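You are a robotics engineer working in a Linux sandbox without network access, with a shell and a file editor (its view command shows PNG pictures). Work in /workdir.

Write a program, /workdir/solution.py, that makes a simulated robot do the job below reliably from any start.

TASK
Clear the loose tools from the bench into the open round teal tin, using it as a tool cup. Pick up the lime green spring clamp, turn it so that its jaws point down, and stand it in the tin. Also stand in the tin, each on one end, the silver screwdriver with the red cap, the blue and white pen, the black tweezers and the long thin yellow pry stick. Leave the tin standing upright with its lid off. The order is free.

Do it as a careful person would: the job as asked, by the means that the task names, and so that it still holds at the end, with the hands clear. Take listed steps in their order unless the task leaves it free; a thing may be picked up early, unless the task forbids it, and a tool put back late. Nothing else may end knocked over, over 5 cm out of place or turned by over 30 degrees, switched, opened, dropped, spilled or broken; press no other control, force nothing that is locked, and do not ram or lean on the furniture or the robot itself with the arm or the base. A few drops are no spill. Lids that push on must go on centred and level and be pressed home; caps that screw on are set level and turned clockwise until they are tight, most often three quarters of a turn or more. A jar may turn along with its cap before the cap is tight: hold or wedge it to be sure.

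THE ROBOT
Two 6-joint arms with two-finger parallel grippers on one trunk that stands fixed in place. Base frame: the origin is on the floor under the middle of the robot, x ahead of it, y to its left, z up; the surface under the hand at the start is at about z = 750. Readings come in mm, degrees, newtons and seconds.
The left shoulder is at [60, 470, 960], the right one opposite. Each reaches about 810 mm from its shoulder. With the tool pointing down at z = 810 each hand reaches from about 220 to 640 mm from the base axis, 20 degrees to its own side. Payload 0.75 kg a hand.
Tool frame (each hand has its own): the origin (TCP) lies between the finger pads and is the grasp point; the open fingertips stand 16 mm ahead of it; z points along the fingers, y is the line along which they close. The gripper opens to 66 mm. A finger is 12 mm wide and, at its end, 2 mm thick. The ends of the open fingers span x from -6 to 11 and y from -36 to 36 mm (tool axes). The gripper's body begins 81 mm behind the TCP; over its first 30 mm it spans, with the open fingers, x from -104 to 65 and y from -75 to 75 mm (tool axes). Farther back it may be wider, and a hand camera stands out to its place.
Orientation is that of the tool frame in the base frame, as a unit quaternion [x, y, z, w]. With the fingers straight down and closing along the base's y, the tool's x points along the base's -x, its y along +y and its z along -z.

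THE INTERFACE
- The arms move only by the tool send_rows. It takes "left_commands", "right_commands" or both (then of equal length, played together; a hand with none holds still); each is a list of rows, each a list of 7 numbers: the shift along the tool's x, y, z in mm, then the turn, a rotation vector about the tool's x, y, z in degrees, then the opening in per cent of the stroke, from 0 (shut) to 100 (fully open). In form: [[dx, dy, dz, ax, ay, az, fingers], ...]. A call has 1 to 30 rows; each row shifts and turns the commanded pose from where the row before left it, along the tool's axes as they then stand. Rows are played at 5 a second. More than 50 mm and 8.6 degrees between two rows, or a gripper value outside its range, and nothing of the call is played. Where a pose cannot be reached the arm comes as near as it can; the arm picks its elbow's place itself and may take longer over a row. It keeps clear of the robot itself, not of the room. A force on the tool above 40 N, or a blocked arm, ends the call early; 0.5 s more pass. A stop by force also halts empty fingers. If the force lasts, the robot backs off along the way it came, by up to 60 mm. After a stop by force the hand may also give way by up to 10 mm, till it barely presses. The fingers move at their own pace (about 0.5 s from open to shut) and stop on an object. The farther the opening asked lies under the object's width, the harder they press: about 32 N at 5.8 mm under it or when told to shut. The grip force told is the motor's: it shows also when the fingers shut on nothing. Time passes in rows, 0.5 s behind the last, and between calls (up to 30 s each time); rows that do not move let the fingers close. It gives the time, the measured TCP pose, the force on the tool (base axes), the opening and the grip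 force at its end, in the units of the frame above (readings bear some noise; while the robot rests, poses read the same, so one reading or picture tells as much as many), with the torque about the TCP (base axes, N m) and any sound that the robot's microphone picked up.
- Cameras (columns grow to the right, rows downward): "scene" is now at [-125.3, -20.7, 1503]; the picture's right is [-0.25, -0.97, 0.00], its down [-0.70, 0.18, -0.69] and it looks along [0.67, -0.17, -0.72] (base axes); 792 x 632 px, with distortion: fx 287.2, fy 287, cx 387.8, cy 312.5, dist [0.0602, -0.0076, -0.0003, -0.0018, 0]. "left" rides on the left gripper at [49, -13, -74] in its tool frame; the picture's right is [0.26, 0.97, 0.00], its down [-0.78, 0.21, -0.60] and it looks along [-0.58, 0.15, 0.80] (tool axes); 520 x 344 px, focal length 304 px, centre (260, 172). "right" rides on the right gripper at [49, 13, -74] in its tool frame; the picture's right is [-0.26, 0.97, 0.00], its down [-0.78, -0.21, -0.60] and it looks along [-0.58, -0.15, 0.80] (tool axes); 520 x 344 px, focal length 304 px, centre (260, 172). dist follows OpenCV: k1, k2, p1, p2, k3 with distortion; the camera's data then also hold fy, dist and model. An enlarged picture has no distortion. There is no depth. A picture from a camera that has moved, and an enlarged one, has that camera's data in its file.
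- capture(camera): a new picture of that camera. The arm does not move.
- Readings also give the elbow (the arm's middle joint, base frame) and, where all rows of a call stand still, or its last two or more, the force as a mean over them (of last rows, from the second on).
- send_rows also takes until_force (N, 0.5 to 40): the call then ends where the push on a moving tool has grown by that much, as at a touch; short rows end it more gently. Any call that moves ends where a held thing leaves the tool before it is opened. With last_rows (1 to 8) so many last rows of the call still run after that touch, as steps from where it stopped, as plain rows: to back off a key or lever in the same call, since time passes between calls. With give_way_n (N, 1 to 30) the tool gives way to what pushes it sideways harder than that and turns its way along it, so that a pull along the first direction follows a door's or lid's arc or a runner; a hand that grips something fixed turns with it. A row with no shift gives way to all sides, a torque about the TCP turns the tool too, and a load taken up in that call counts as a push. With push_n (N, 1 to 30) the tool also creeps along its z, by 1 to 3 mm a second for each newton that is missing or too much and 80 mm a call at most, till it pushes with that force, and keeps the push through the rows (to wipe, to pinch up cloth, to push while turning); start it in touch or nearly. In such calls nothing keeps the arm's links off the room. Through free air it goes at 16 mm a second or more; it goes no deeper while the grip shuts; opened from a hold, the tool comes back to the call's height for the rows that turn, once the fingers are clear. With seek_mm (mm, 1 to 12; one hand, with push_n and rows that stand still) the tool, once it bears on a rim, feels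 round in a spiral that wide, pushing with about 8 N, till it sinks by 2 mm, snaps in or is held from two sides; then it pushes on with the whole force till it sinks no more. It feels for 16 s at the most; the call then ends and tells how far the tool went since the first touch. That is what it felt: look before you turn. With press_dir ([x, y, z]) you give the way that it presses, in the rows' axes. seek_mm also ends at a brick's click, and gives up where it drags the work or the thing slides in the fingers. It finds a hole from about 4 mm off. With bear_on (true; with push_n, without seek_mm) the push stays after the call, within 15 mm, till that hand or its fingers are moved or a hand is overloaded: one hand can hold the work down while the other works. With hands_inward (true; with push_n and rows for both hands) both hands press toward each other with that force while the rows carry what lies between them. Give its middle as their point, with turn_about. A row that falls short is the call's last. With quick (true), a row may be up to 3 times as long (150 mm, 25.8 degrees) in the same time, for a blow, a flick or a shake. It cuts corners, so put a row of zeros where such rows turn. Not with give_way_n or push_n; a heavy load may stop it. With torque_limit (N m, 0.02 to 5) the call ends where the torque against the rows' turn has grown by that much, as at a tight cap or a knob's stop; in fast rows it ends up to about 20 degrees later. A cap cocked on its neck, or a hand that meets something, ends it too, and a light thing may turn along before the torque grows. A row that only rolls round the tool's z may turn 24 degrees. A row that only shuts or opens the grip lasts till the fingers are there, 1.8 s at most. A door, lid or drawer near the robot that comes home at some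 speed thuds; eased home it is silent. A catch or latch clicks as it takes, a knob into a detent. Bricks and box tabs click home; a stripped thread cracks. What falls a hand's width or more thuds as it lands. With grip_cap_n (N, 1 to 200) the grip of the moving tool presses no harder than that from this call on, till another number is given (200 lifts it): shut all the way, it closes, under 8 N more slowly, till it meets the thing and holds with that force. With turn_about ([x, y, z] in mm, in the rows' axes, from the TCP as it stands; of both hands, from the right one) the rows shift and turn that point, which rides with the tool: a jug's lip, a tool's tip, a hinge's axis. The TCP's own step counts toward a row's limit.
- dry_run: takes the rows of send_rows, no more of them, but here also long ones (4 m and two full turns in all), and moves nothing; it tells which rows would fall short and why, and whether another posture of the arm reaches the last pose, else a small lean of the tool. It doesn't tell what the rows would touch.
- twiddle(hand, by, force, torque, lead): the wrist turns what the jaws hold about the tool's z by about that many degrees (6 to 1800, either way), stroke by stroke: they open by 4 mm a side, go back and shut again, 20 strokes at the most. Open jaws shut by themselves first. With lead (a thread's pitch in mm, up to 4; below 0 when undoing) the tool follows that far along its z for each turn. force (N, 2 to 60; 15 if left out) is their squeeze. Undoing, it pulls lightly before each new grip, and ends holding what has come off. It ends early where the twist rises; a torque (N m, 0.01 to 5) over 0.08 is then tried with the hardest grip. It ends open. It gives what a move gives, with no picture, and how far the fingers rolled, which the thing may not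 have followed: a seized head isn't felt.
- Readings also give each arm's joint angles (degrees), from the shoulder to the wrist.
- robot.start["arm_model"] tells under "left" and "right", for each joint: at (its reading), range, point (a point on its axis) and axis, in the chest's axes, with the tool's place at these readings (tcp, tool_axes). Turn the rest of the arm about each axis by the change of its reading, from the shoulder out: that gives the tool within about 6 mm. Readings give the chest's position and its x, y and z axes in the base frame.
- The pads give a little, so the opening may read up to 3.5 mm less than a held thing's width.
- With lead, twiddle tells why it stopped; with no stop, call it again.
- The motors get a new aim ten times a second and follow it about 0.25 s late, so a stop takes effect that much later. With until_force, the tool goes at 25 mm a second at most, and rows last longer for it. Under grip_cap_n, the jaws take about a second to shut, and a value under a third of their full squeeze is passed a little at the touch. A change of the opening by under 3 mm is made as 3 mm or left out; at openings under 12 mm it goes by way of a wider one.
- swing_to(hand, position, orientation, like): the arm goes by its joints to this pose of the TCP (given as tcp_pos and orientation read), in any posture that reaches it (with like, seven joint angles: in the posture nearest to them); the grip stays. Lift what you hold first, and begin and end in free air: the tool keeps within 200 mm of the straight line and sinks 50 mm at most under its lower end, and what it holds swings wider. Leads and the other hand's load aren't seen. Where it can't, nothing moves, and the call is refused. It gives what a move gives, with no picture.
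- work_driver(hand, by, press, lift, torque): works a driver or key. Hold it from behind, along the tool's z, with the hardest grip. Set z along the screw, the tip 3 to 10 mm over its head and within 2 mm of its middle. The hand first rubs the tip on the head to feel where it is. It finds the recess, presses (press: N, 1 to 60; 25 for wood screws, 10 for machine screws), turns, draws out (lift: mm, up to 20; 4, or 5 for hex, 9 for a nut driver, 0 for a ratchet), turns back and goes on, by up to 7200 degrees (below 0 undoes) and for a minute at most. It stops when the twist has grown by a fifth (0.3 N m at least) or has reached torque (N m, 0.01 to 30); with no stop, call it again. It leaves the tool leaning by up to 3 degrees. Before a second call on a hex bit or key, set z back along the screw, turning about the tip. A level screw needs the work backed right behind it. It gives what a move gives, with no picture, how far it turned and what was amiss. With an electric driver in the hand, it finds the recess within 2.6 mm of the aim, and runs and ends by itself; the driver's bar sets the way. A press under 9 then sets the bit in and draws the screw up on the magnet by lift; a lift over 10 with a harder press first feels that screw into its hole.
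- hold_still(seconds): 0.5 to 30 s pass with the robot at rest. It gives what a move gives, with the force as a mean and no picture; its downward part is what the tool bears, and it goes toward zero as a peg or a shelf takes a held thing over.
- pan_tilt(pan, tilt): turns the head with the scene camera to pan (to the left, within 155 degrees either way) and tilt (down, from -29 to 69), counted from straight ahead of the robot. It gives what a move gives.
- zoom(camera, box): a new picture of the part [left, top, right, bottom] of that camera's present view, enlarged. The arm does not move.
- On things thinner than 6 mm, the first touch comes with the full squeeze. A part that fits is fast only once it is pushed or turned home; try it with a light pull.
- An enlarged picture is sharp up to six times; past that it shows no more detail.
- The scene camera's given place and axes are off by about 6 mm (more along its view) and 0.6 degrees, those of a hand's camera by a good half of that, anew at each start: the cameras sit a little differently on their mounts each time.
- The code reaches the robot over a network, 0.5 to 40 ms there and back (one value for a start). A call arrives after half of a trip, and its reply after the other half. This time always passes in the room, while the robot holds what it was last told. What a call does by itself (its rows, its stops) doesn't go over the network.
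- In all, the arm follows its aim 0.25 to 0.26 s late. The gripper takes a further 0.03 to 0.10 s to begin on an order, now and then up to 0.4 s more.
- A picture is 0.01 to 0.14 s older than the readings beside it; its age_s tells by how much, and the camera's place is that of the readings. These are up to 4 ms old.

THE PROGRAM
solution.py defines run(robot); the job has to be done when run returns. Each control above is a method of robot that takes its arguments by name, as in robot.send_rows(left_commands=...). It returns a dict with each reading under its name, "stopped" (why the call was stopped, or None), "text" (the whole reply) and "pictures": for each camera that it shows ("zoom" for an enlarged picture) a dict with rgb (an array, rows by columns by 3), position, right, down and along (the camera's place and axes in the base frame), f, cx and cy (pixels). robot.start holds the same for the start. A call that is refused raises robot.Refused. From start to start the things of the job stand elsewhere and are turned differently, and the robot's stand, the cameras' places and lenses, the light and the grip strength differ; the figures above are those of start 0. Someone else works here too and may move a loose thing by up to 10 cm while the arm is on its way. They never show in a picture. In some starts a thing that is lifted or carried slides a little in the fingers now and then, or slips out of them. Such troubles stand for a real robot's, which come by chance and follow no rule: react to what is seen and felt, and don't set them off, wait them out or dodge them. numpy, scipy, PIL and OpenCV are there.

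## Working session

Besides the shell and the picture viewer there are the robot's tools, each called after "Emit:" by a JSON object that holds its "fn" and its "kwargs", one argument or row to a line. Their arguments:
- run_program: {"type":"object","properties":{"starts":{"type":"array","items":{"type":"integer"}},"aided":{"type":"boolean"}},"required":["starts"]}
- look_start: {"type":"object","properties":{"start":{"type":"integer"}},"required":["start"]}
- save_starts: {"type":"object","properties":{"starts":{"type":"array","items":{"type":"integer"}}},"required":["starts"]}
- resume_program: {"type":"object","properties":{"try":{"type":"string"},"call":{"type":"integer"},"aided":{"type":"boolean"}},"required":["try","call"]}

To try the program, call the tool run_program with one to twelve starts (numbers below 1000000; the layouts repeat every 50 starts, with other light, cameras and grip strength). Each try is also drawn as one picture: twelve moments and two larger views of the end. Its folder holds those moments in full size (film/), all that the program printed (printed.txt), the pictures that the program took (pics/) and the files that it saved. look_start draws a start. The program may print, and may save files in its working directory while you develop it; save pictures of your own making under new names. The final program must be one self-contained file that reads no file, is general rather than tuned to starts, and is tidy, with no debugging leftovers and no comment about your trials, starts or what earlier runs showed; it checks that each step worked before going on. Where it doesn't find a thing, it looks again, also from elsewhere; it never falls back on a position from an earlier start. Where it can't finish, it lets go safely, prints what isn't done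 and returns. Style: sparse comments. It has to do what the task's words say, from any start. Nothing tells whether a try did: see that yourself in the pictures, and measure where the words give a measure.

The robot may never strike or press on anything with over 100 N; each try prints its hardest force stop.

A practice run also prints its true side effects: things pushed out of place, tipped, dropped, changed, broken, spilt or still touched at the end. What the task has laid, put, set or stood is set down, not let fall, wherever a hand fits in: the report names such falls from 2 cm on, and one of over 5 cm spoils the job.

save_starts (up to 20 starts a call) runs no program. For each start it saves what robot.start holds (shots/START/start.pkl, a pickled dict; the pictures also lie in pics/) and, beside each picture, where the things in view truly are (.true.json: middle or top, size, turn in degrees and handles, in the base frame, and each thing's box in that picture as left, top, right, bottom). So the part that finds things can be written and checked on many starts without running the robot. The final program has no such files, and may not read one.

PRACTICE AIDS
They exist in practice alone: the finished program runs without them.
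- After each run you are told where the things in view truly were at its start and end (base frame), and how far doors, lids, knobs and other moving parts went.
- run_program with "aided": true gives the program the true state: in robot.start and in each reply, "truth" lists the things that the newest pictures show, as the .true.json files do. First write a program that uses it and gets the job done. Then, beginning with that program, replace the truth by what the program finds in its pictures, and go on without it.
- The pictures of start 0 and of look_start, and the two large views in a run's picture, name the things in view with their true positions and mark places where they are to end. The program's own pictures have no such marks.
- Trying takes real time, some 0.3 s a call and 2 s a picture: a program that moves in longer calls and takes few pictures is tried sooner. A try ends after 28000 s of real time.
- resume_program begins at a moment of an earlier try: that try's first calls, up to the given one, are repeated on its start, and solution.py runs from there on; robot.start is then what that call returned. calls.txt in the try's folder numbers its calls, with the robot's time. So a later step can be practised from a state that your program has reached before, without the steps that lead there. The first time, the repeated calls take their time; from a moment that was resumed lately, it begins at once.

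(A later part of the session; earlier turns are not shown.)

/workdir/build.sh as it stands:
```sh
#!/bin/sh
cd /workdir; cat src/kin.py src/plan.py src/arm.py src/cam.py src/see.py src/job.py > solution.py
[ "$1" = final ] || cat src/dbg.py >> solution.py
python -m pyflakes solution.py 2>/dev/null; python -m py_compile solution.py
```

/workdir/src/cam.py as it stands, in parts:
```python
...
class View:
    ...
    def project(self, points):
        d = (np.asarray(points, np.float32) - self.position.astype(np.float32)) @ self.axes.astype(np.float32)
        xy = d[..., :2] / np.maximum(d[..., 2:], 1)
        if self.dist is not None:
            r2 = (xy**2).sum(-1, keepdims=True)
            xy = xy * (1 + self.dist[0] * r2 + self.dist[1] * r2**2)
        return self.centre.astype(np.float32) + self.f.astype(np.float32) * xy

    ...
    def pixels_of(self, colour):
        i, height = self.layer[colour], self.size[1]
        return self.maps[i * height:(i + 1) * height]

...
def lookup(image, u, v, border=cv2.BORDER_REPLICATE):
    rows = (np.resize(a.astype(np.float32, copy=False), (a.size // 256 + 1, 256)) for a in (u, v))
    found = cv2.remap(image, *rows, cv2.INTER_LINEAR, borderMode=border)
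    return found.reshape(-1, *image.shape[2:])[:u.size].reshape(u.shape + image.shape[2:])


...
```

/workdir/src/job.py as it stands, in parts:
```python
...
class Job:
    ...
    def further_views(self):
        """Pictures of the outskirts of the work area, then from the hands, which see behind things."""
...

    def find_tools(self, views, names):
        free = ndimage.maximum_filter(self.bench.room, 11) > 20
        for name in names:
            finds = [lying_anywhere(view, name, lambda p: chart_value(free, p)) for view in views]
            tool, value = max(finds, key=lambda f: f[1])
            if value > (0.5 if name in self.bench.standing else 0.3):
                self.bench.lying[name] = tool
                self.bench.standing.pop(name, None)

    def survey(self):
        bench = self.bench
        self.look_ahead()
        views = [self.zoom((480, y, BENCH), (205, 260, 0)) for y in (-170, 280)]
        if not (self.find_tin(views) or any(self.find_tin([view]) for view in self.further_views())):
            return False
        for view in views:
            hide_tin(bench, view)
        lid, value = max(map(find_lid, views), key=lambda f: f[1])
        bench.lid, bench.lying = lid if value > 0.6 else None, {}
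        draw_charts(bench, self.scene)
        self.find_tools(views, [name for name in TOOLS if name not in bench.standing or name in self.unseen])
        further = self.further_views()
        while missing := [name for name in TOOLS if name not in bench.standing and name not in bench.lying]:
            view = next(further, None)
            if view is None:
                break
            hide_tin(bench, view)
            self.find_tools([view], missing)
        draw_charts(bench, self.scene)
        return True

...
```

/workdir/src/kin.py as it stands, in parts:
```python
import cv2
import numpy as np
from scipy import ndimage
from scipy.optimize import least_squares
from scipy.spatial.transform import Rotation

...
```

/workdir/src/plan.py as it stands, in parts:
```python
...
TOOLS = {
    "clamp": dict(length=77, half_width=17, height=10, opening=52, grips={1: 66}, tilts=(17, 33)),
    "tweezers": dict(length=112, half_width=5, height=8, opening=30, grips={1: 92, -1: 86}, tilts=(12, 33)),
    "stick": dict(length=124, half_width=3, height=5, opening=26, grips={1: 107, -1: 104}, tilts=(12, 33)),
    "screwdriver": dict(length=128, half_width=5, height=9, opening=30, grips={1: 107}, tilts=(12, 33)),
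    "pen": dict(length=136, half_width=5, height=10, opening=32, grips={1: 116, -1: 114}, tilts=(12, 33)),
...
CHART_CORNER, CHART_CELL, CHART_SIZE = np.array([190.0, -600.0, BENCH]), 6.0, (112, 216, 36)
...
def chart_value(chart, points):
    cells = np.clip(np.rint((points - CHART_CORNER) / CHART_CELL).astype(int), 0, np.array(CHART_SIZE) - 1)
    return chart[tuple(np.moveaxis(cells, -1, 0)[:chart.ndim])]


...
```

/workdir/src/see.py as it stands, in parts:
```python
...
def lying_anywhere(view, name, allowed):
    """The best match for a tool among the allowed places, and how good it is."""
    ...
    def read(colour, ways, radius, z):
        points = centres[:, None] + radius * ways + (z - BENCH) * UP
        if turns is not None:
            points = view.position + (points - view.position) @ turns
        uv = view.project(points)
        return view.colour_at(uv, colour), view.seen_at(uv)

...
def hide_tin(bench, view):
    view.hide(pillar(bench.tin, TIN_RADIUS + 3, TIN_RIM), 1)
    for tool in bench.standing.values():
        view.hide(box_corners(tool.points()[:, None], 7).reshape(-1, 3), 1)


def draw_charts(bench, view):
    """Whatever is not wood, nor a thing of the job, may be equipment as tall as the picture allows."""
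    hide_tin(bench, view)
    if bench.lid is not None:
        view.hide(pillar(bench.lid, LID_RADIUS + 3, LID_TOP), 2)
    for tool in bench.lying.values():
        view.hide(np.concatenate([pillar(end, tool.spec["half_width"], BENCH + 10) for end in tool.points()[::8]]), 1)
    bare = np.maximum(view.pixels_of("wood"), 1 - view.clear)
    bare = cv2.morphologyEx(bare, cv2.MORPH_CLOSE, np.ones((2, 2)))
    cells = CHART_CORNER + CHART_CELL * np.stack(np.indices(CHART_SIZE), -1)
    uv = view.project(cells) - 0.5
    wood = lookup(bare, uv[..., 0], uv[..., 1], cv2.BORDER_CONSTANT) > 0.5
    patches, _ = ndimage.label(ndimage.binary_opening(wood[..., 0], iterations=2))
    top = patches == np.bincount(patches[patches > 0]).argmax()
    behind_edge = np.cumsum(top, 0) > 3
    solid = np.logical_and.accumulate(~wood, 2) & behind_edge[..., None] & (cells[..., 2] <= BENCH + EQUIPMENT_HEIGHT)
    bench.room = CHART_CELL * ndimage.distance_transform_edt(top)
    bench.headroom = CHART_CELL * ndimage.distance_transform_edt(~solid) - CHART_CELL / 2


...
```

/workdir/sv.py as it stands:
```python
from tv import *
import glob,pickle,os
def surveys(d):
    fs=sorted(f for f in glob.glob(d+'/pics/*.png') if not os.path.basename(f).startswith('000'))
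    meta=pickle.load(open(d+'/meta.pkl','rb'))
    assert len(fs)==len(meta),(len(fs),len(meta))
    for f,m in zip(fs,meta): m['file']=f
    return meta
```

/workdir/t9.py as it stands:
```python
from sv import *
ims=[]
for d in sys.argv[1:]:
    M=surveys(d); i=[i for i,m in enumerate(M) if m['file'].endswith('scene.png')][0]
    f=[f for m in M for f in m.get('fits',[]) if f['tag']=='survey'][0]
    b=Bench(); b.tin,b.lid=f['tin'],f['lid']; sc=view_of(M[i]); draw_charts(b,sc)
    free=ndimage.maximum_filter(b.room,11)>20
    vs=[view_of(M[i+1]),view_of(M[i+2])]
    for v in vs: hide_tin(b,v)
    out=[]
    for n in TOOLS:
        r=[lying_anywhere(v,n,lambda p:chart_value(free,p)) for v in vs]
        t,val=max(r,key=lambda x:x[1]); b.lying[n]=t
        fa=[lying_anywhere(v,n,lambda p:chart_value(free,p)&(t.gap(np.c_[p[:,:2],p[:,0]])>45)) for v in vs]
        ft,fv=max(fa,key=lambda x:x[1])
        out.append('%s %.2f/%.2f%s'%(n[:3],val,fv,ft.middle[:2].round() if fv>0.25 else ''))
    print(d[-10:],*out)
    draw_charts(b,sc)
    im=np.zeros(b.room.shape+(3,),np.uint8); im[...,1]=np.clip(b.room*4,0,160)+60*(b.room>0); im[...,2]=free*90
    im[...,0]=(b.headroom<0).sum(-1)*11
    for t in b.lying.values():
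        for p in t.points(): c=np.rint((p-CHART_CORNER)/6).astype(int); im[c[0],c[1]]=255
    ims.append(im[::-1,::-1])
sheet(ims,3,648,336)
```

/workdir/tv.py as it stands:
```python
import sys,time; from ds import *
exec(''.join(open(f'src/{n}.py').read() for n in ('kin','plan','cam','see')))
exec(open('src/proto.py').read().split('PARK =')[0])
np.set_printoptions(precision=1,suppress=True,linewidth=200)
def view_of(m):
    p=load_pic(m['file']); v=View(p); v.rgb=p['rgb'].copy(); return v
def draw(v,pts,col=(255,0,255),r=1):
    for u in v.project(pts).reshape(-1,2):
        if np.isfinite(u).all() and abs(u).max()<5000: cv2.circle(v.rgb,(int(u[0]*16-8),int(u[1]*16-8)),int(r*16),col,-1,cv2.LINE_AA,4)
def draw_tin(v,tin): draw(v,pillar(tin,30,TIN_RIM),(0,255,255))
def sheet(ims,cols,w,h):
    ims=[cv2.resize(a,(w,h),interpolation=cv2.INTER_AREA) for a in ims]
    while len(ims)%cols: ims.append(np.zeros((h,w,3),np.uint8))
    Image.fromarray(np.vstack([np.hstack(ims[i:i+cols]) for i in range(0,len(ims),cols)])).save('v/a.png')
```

View /workdir/v/a.png

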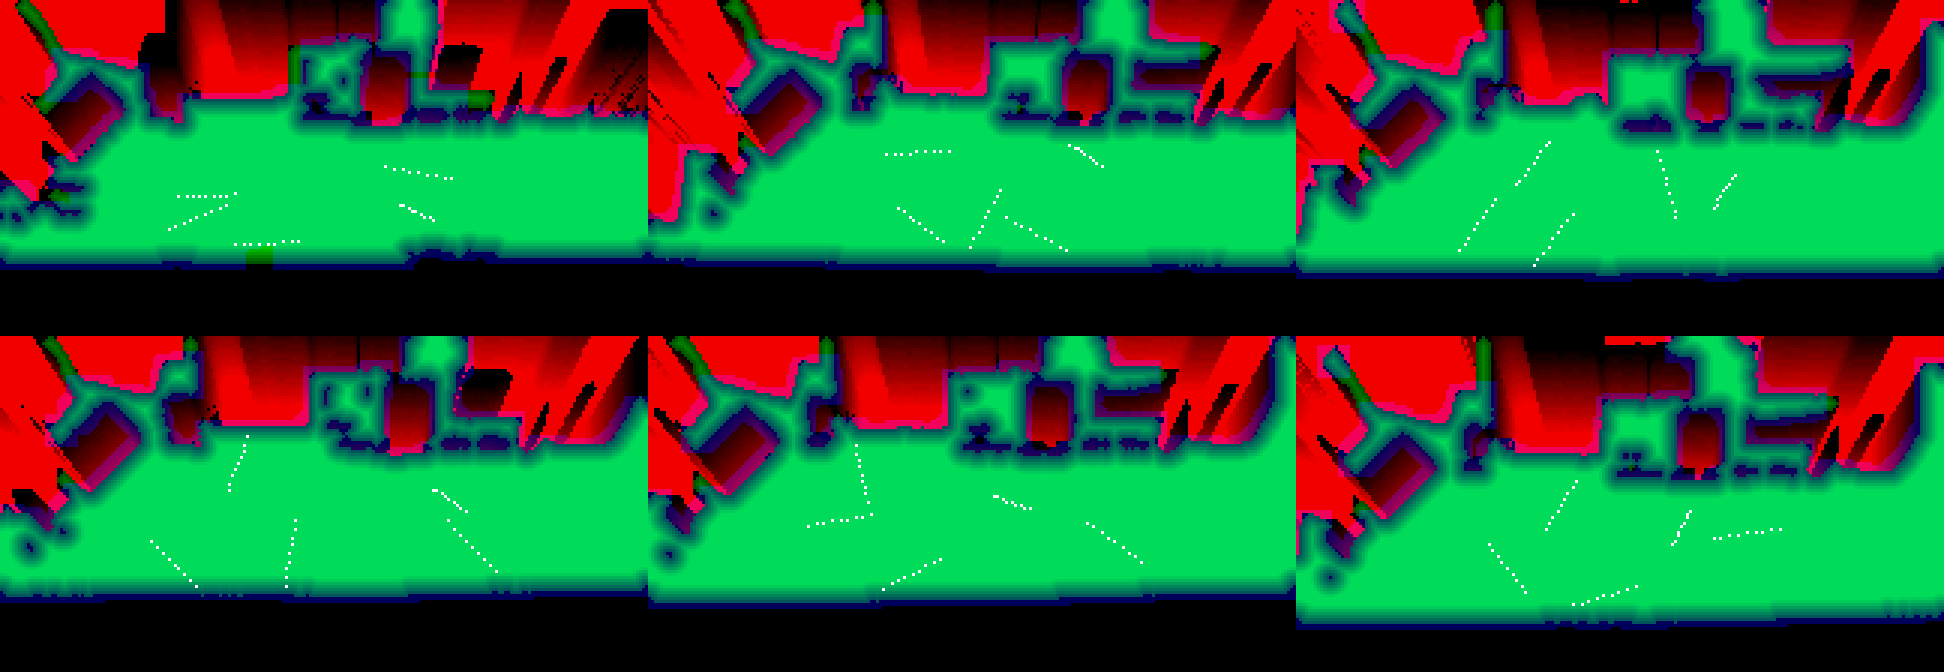

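```bash
cd /workdir && cat > t10.py <<'E'
from sv import *
np.set_printoptions(precision=2)
ims=[]
for d in sys.argv[1:]:
    M=surveys(d); i=[i for i,m in enumerate(M) if m['file'].endswith('scene.png')][0]
    f=[f for m in M for f in m.get('fits',[]) if f['tag']=='survey'][0]
    sc=view_of(M[i]); lid=f['lid']
    def stats(pts):
        uv=sc.project(pts); l=lookup(sc.logs,uv[...,0]-.5,uv[...,1]-.5).reshape(-1,3); s=l[:,0]-l[:,2]; r=l[:,0]-l[:,1]
        return np.percentile(r,[2,50,98]),np.percentile(s,[2,50,98])
    g=lambda x0,x1,y0,y1,z: lid+np.stack(np.meshgrid(np.arange(x0,x1,4.),np.arange(y0,y1,4.),[z]),-1)
    print(d[-7:],'wood',*stats(g(-180,-60,-700,100,0)),'tester',*stats(g(90,170,-365,-305,22)))
    c=sc.project(lid+[0,-250,0]).astype(int)
    ims.append(sc.rgb[c[1]-60:c[1]+60,c[0]-160:c[0]+160]); ims.append(np.dstack([sc.pixels_of('wood')*255]*3).astype(np.uint8)[c[1]-60:c[1]+60,c[0]-160:c[0]+160])
sheet(ims[:8],2,960,360)
E
python t10.py runs/011_start* runs/010_start0
```

```text
_start1 wood [-0.32  0.12  0.17] [-0.06  0.45  0.6 ] tester [-0.13  0.14  0.3 ] [-0.    0.67  0.96]
_start2 wood [0.11 0.19 0.23] [0.2  0.56 0.65] tester [-0.02  0.21  0.35] [0.15 0.77 0.99]
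_start3 wood [0.18 0.25 0.28] [0.52 0.67 0.8 ] tester [0.06 0.25 0.41] [0.35 0.84 1.09]
_start4 wood [0.05 0.16 0.2 ] [0.08 0.49 0.58] tester [-0.05  0.16  0.32] [0.07 0.68 0.93]
_start5 wood [0.1  0.22 0.26] [0.13 0.57 0.66] tester [-0.01  0.24  0.4 ] [0.13 0.81 1.05]
_start6 wood [0.11 0.21 0.24] [0.3  0.57 0.67] tester [0.02 0.23 0.37] [0.21 0.83 1.04]
_start0 wood [0.06 0.21 0.26] [0.33 0.55 0.69] tester [0.03 0.23 0.36] [0.22 0.74 0.96]
```

View /workdir/v/a.png

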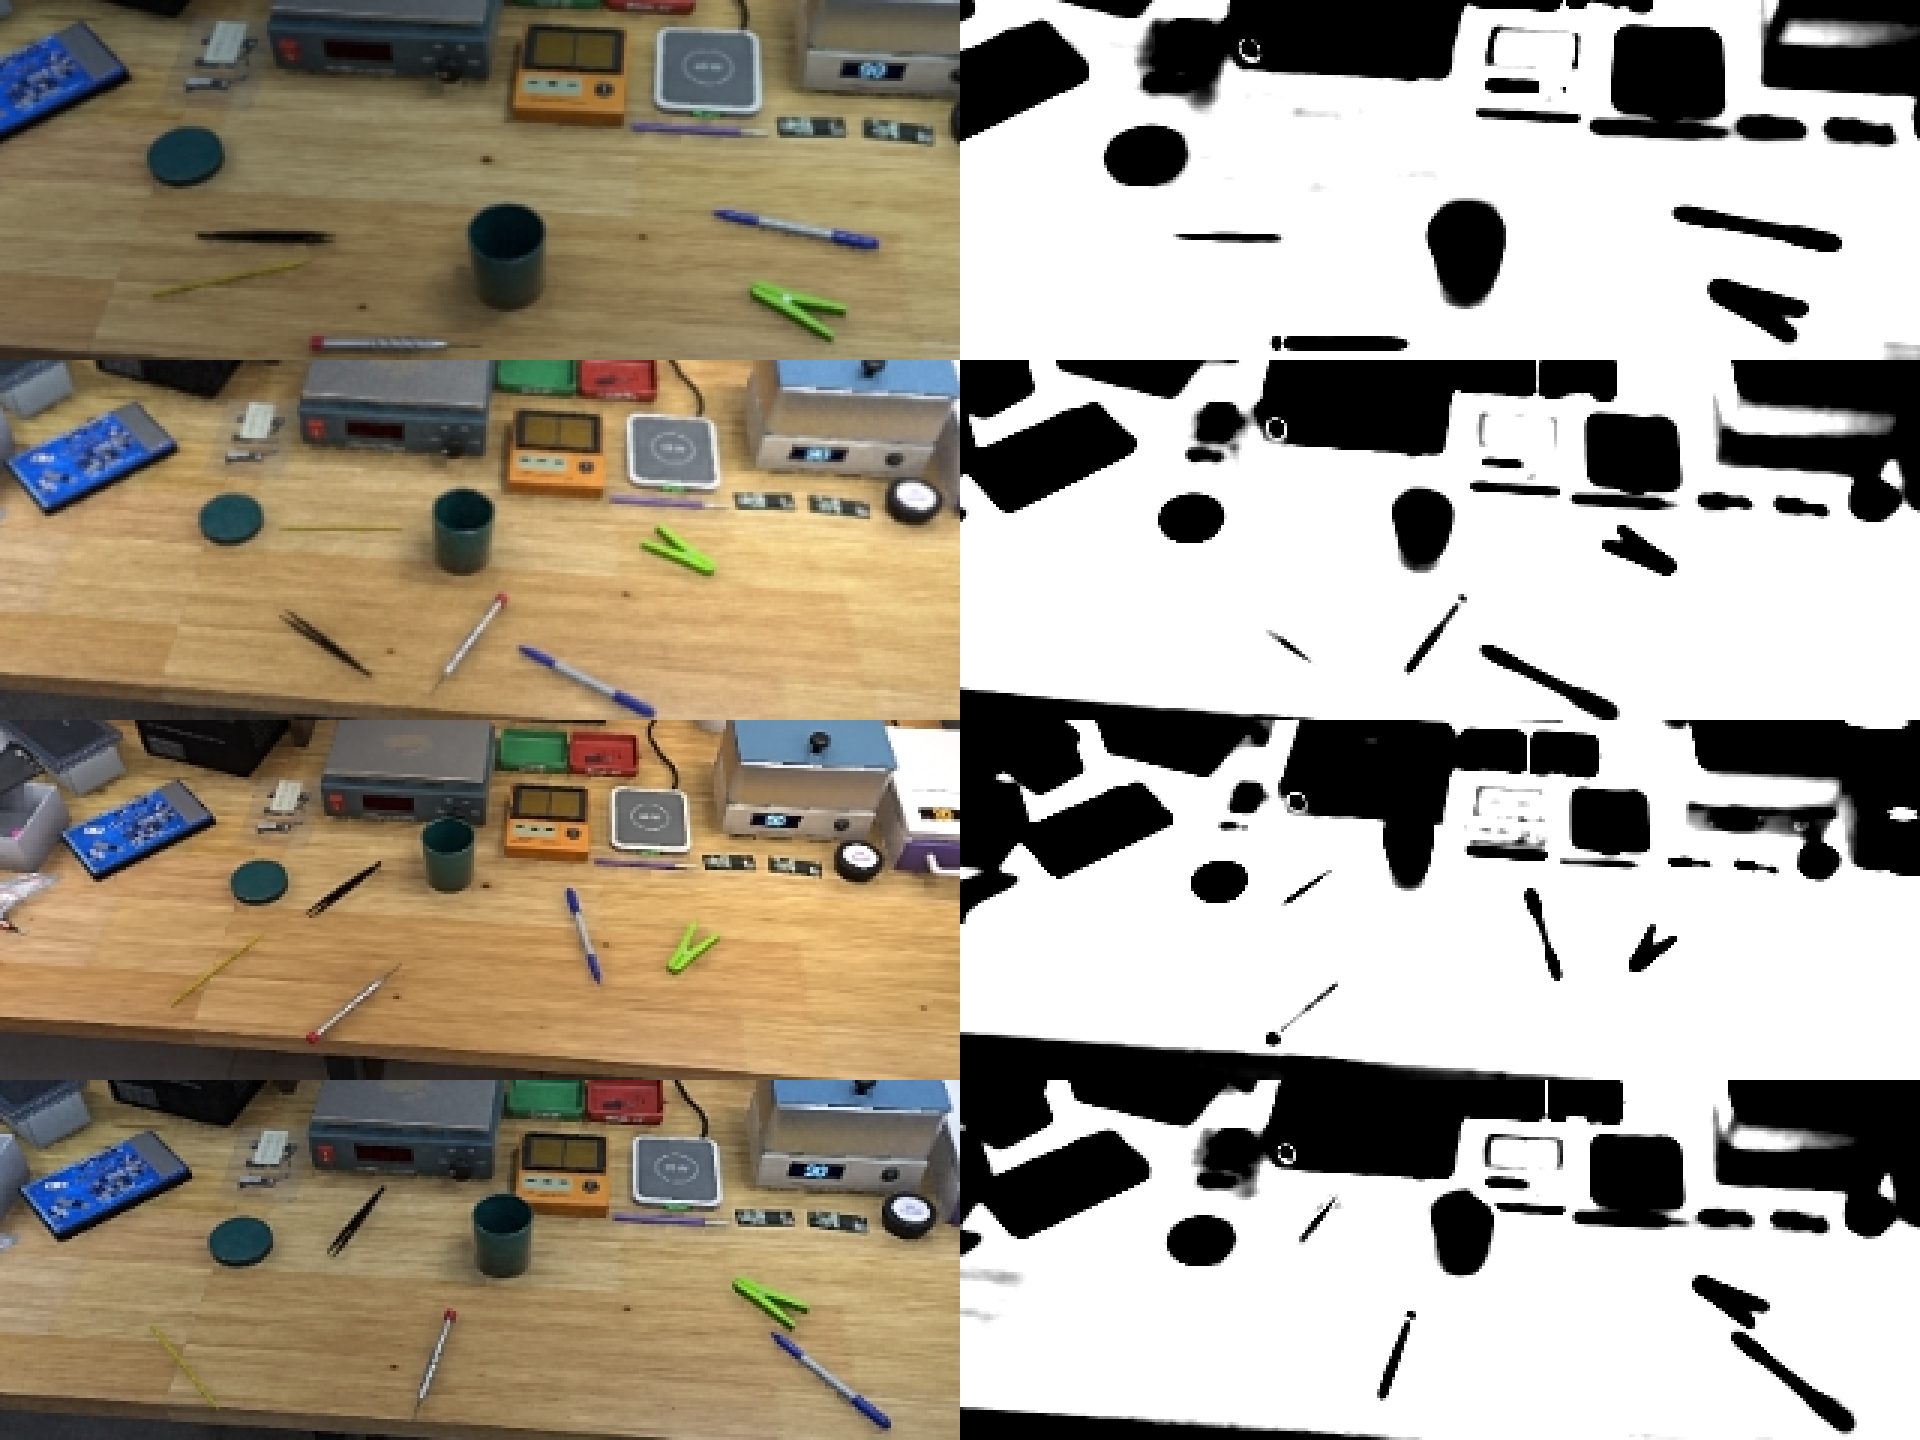

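```bash
cd /workdir && python - <<'E'
def sub(f,a,b):
    s=open(f).read(); assert s.count(a)==1,(f,a,s.count(a)); open(f,'w').write(s.replace(a,b))
sub('src/see.py','''    bare = np.maximum(view.pixels_of("wood"), 1 - view.clear)
    bare = cv2.morphologyEx(bare, cv2.MORPH_CLOSE, np.ones((2, 2)))
    cells = CHART_CORNER + CHART_CELL * np.stack(np.indices(CHART_SIZE), -1)
    uv = view.project(cells) - 0.5
    wood = lookup(bare, uv[..., 0], uv[..., 1], cv2.BORDER_CONSTANT) > 0.5
    patches, _ = ndimage.label(ndimage.binary_opening(wood[..., 0], iterations=2))
''','''    cells = CHART_CORNER + CHART_CELL * np.stack(np.indices(CHART_SIZE), -1)
    u, v = np.moveaxis(view.project(cells) - 0.5, -1, 0)
    bare, warmth = view.pixels_of("wood"), view.logs[..., 0] - view.logs[..., 2]
    usual = np.median(lookup(warmth, u[..., 0], v[..., 0])[lookup(bare, u[..., 0], v[..., 0]) > 0.5])
    bare = ndimage.median_filter(np.maximum(bare * (warmth < usual + 0.2), 1 - view.clear), 3)
    wood = lookup(ndimage.grey_opening(bare, 5), u, v, cv2.BORDER_CONSTANT) > 0.5
    patches, _ = ndimage.label(ndimage.binary_opening(wood[..., 0], iterations=3))
''')
E
python t9.py runs/011_start*
```

```text
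011_start1 cla 0.77/-1.00 twe 0.84/0.35[ 511. -131.] sti 0.82/-0.00 scr 0.83/-0.00 pen 0.82/0.27[617. -98.]
011_start2 cla 0.80/-0.10 twe 0.83/0.43[ 802. -209.] sti 0.80/-0.11 scr 0.81/0.04 pen 0.81/0.12
011_start3 cla 0.84/-0.10 twe 0.85/0.56[ 797. -146.] sti 0.83/-0.08 scr 0.72/0.01 pen 0.82/0.15
011_start4 cla 0.79/-1.00 twe 0.85/0.38[ 632. -118.] sti 0.85/-0.12 scr 0.84/0.02 pen 0.84/0.19
011_start5 cla 0.81/-1.00 twe 0.82/0.37[628. -96.] sti 0.74/-0.00 scr 0.82/0.04 pen 0.85/0.10
011_start6 cla 0.85/-1.00 twe 0.83/0.66[ 781. -129.] sti 0.77/0.00 scr 0.78/0.04 pen 0.81/0.11
```

View /workdir/v/a.png

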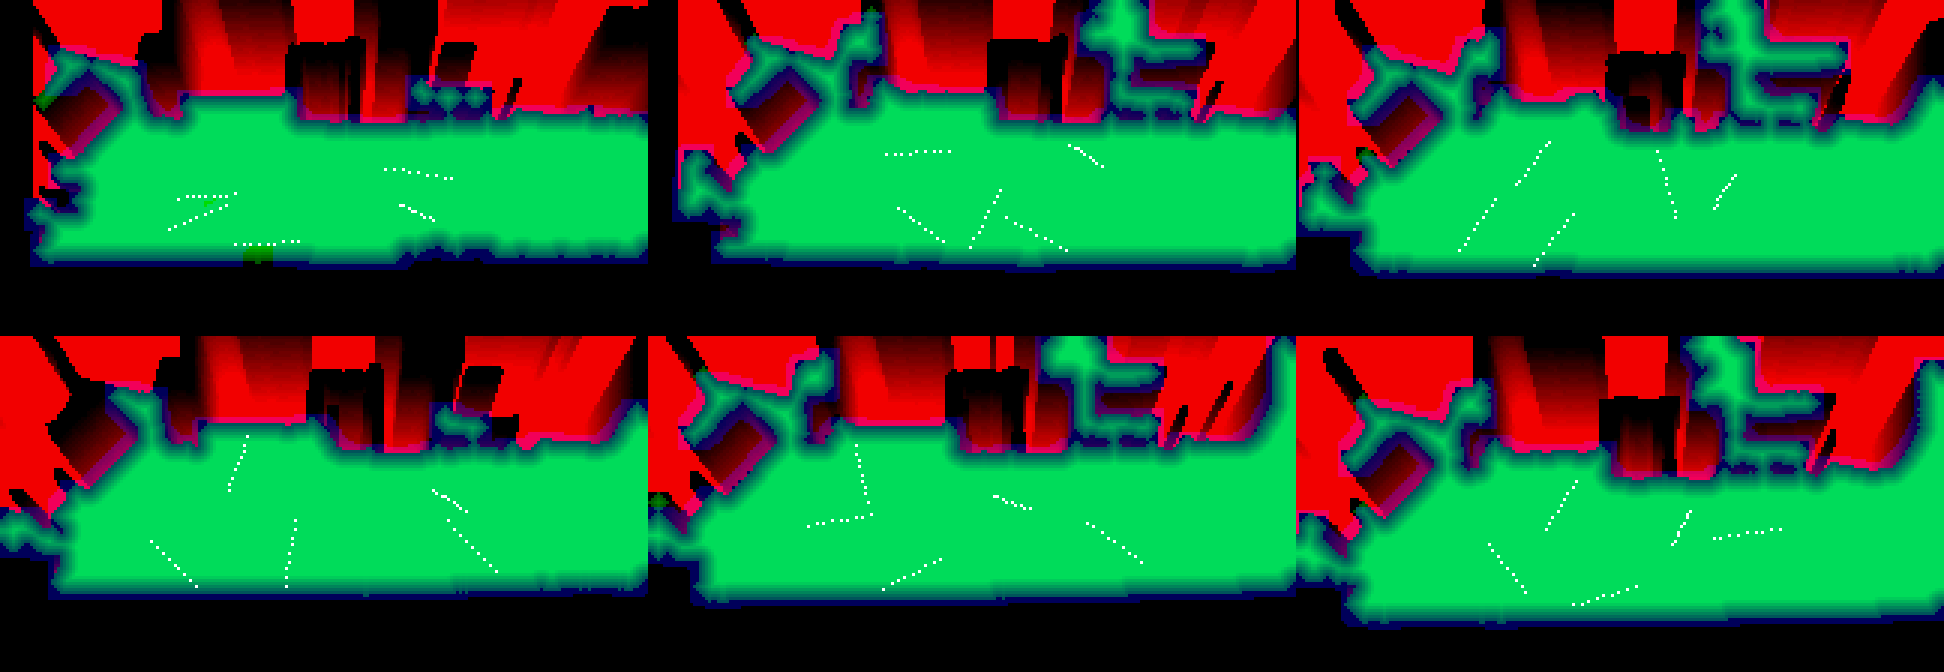

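```bash
cd /workdir && python - <<'E'
def sub(f,a,b):
    s=open(f).read(); assert s.count(a)==1,(f,a,s.count(a)); open(f,'w').write(s.replace(a,b))
sub('src/see.py','''    patches, _ = ndimage.label(ndimage.binary_opening(wood[..., 0], iterations=3))
    top = patches == np.bincount(patches[patches > 0]).argmax()
''','''    patches, sizes = ndimage.label(ndimage.binary_erosion(wood[..., 0], iterations=7))
    wide = np.isin(patches, 1 + np.flatnonzero(np.bincount(patches.ravel())[1:] > 150))
    top = ndimage.binary_dilation(wide, iterations=13, mask=wood[..., 0])
'''.replace('sizes','_'))
sub('src/job.py','''    def find_tools(self, views, names):
        free = ndimage.maximum_filter(self.bench.room, 11) > 20
        for name in names:
            finds = [lying_anywhere(view, name, lambda p: chart_value(free, p)) for view in views]
            tool, value = max(finds, key=lambda f: f[1])
            if value > (0.5 if name in self.bench.standing else 0.3):
                self.bench.lying[name] = tool
                self.bench.standing.pop(name, None)
''','''    def find_tools(self, views):
        """Seeks the tools that are not known to be in the tin; looks further while one is missing or in doubt."""
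        bench = self.bench
        free = ndimage.maximum_filter(bench.room, 13) > 20
        best = {name: 0.6 if name in bench.standing else 0.3 for name in TOOLS if name not in bench.standing or name in self.unseen}
        for count, view in enumerate(itertools.chain(views, self.further_views()), 1):
            hide_tin(bench, view)
            for name in best:
                tool, value = lying_anywhere(view, name, lambda p: chart_value(free, p))
                if value > best[name]:
                    best[name], bench.lying[name] = value, tool
                    bench.standing.pop(name, None)
            if count >= len(views):
                best = {name: value for name, value in best.items() if value < 0.55}
                if not best:
                    break
''')
sub('src/job.py','''        self.find_tools(views, [name for name in TOOLS if name not in bench.standing or name in self.unseen])
        further = self.further_views()
        while missing := [name for name in TOOLS if name not in bench.standing and name not in bench.lying]:
            view = next(further, None)
            if view is None:
                break
            hide_tin(bench, view)
            self.find_tools([view], missing)
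''','''        self.find_tools(views)
''')
sub('src/kin.py','import cv2\n','import itertools\n\nimport cv2\n')
sub('src/kin.py','from scipy.optimize import least_squares\n','')
E
sed -i 's/ndimage.maximum_filter(b.room,11)/ndimage.maximum_filter(b.room,13)/' t9.py; python t9.py runs/011_start* && ./build.sh
```

```text
011_start1 cla 0.77/-1.00 twe 0.84/0.35[ 512. -128.] sti 0.82/-0.00 scr 0.83/-0.10 pen 0.82/0.27[617. -98.]
011_start2 cla 0.80/-0.10 twe 0.83/0.41[ 615. -168.] sti 0.80/-0.11 scr 0.81/0.04 pen 0.81/0.12
011_start3 cla 0.84/-0.09 twe 0.85/0.51[ 656. -278.] sti 0.83/-0.08 scr 0.72/0.01 pen 0.82/0.15
011_start4 cla 0.79/-1.00 twe 0.85/0.39[ 632. -118.] sti 0.85/-0.12 scr 0.84/0.02 pen 0.84/0.19
011_start5 cla 0.81/-0.14 twe 0.82/0.37[628. -95.] sti 0.74/-0.00 scr 0.82/0.04 pen 0.85/0.10
011_start6 cla 0.85/-0.13 twe 0.83/0.39[ 576. -102.] sti 0.77/0.00 scr 0.78/0.04 pen 0.81/0.11
```

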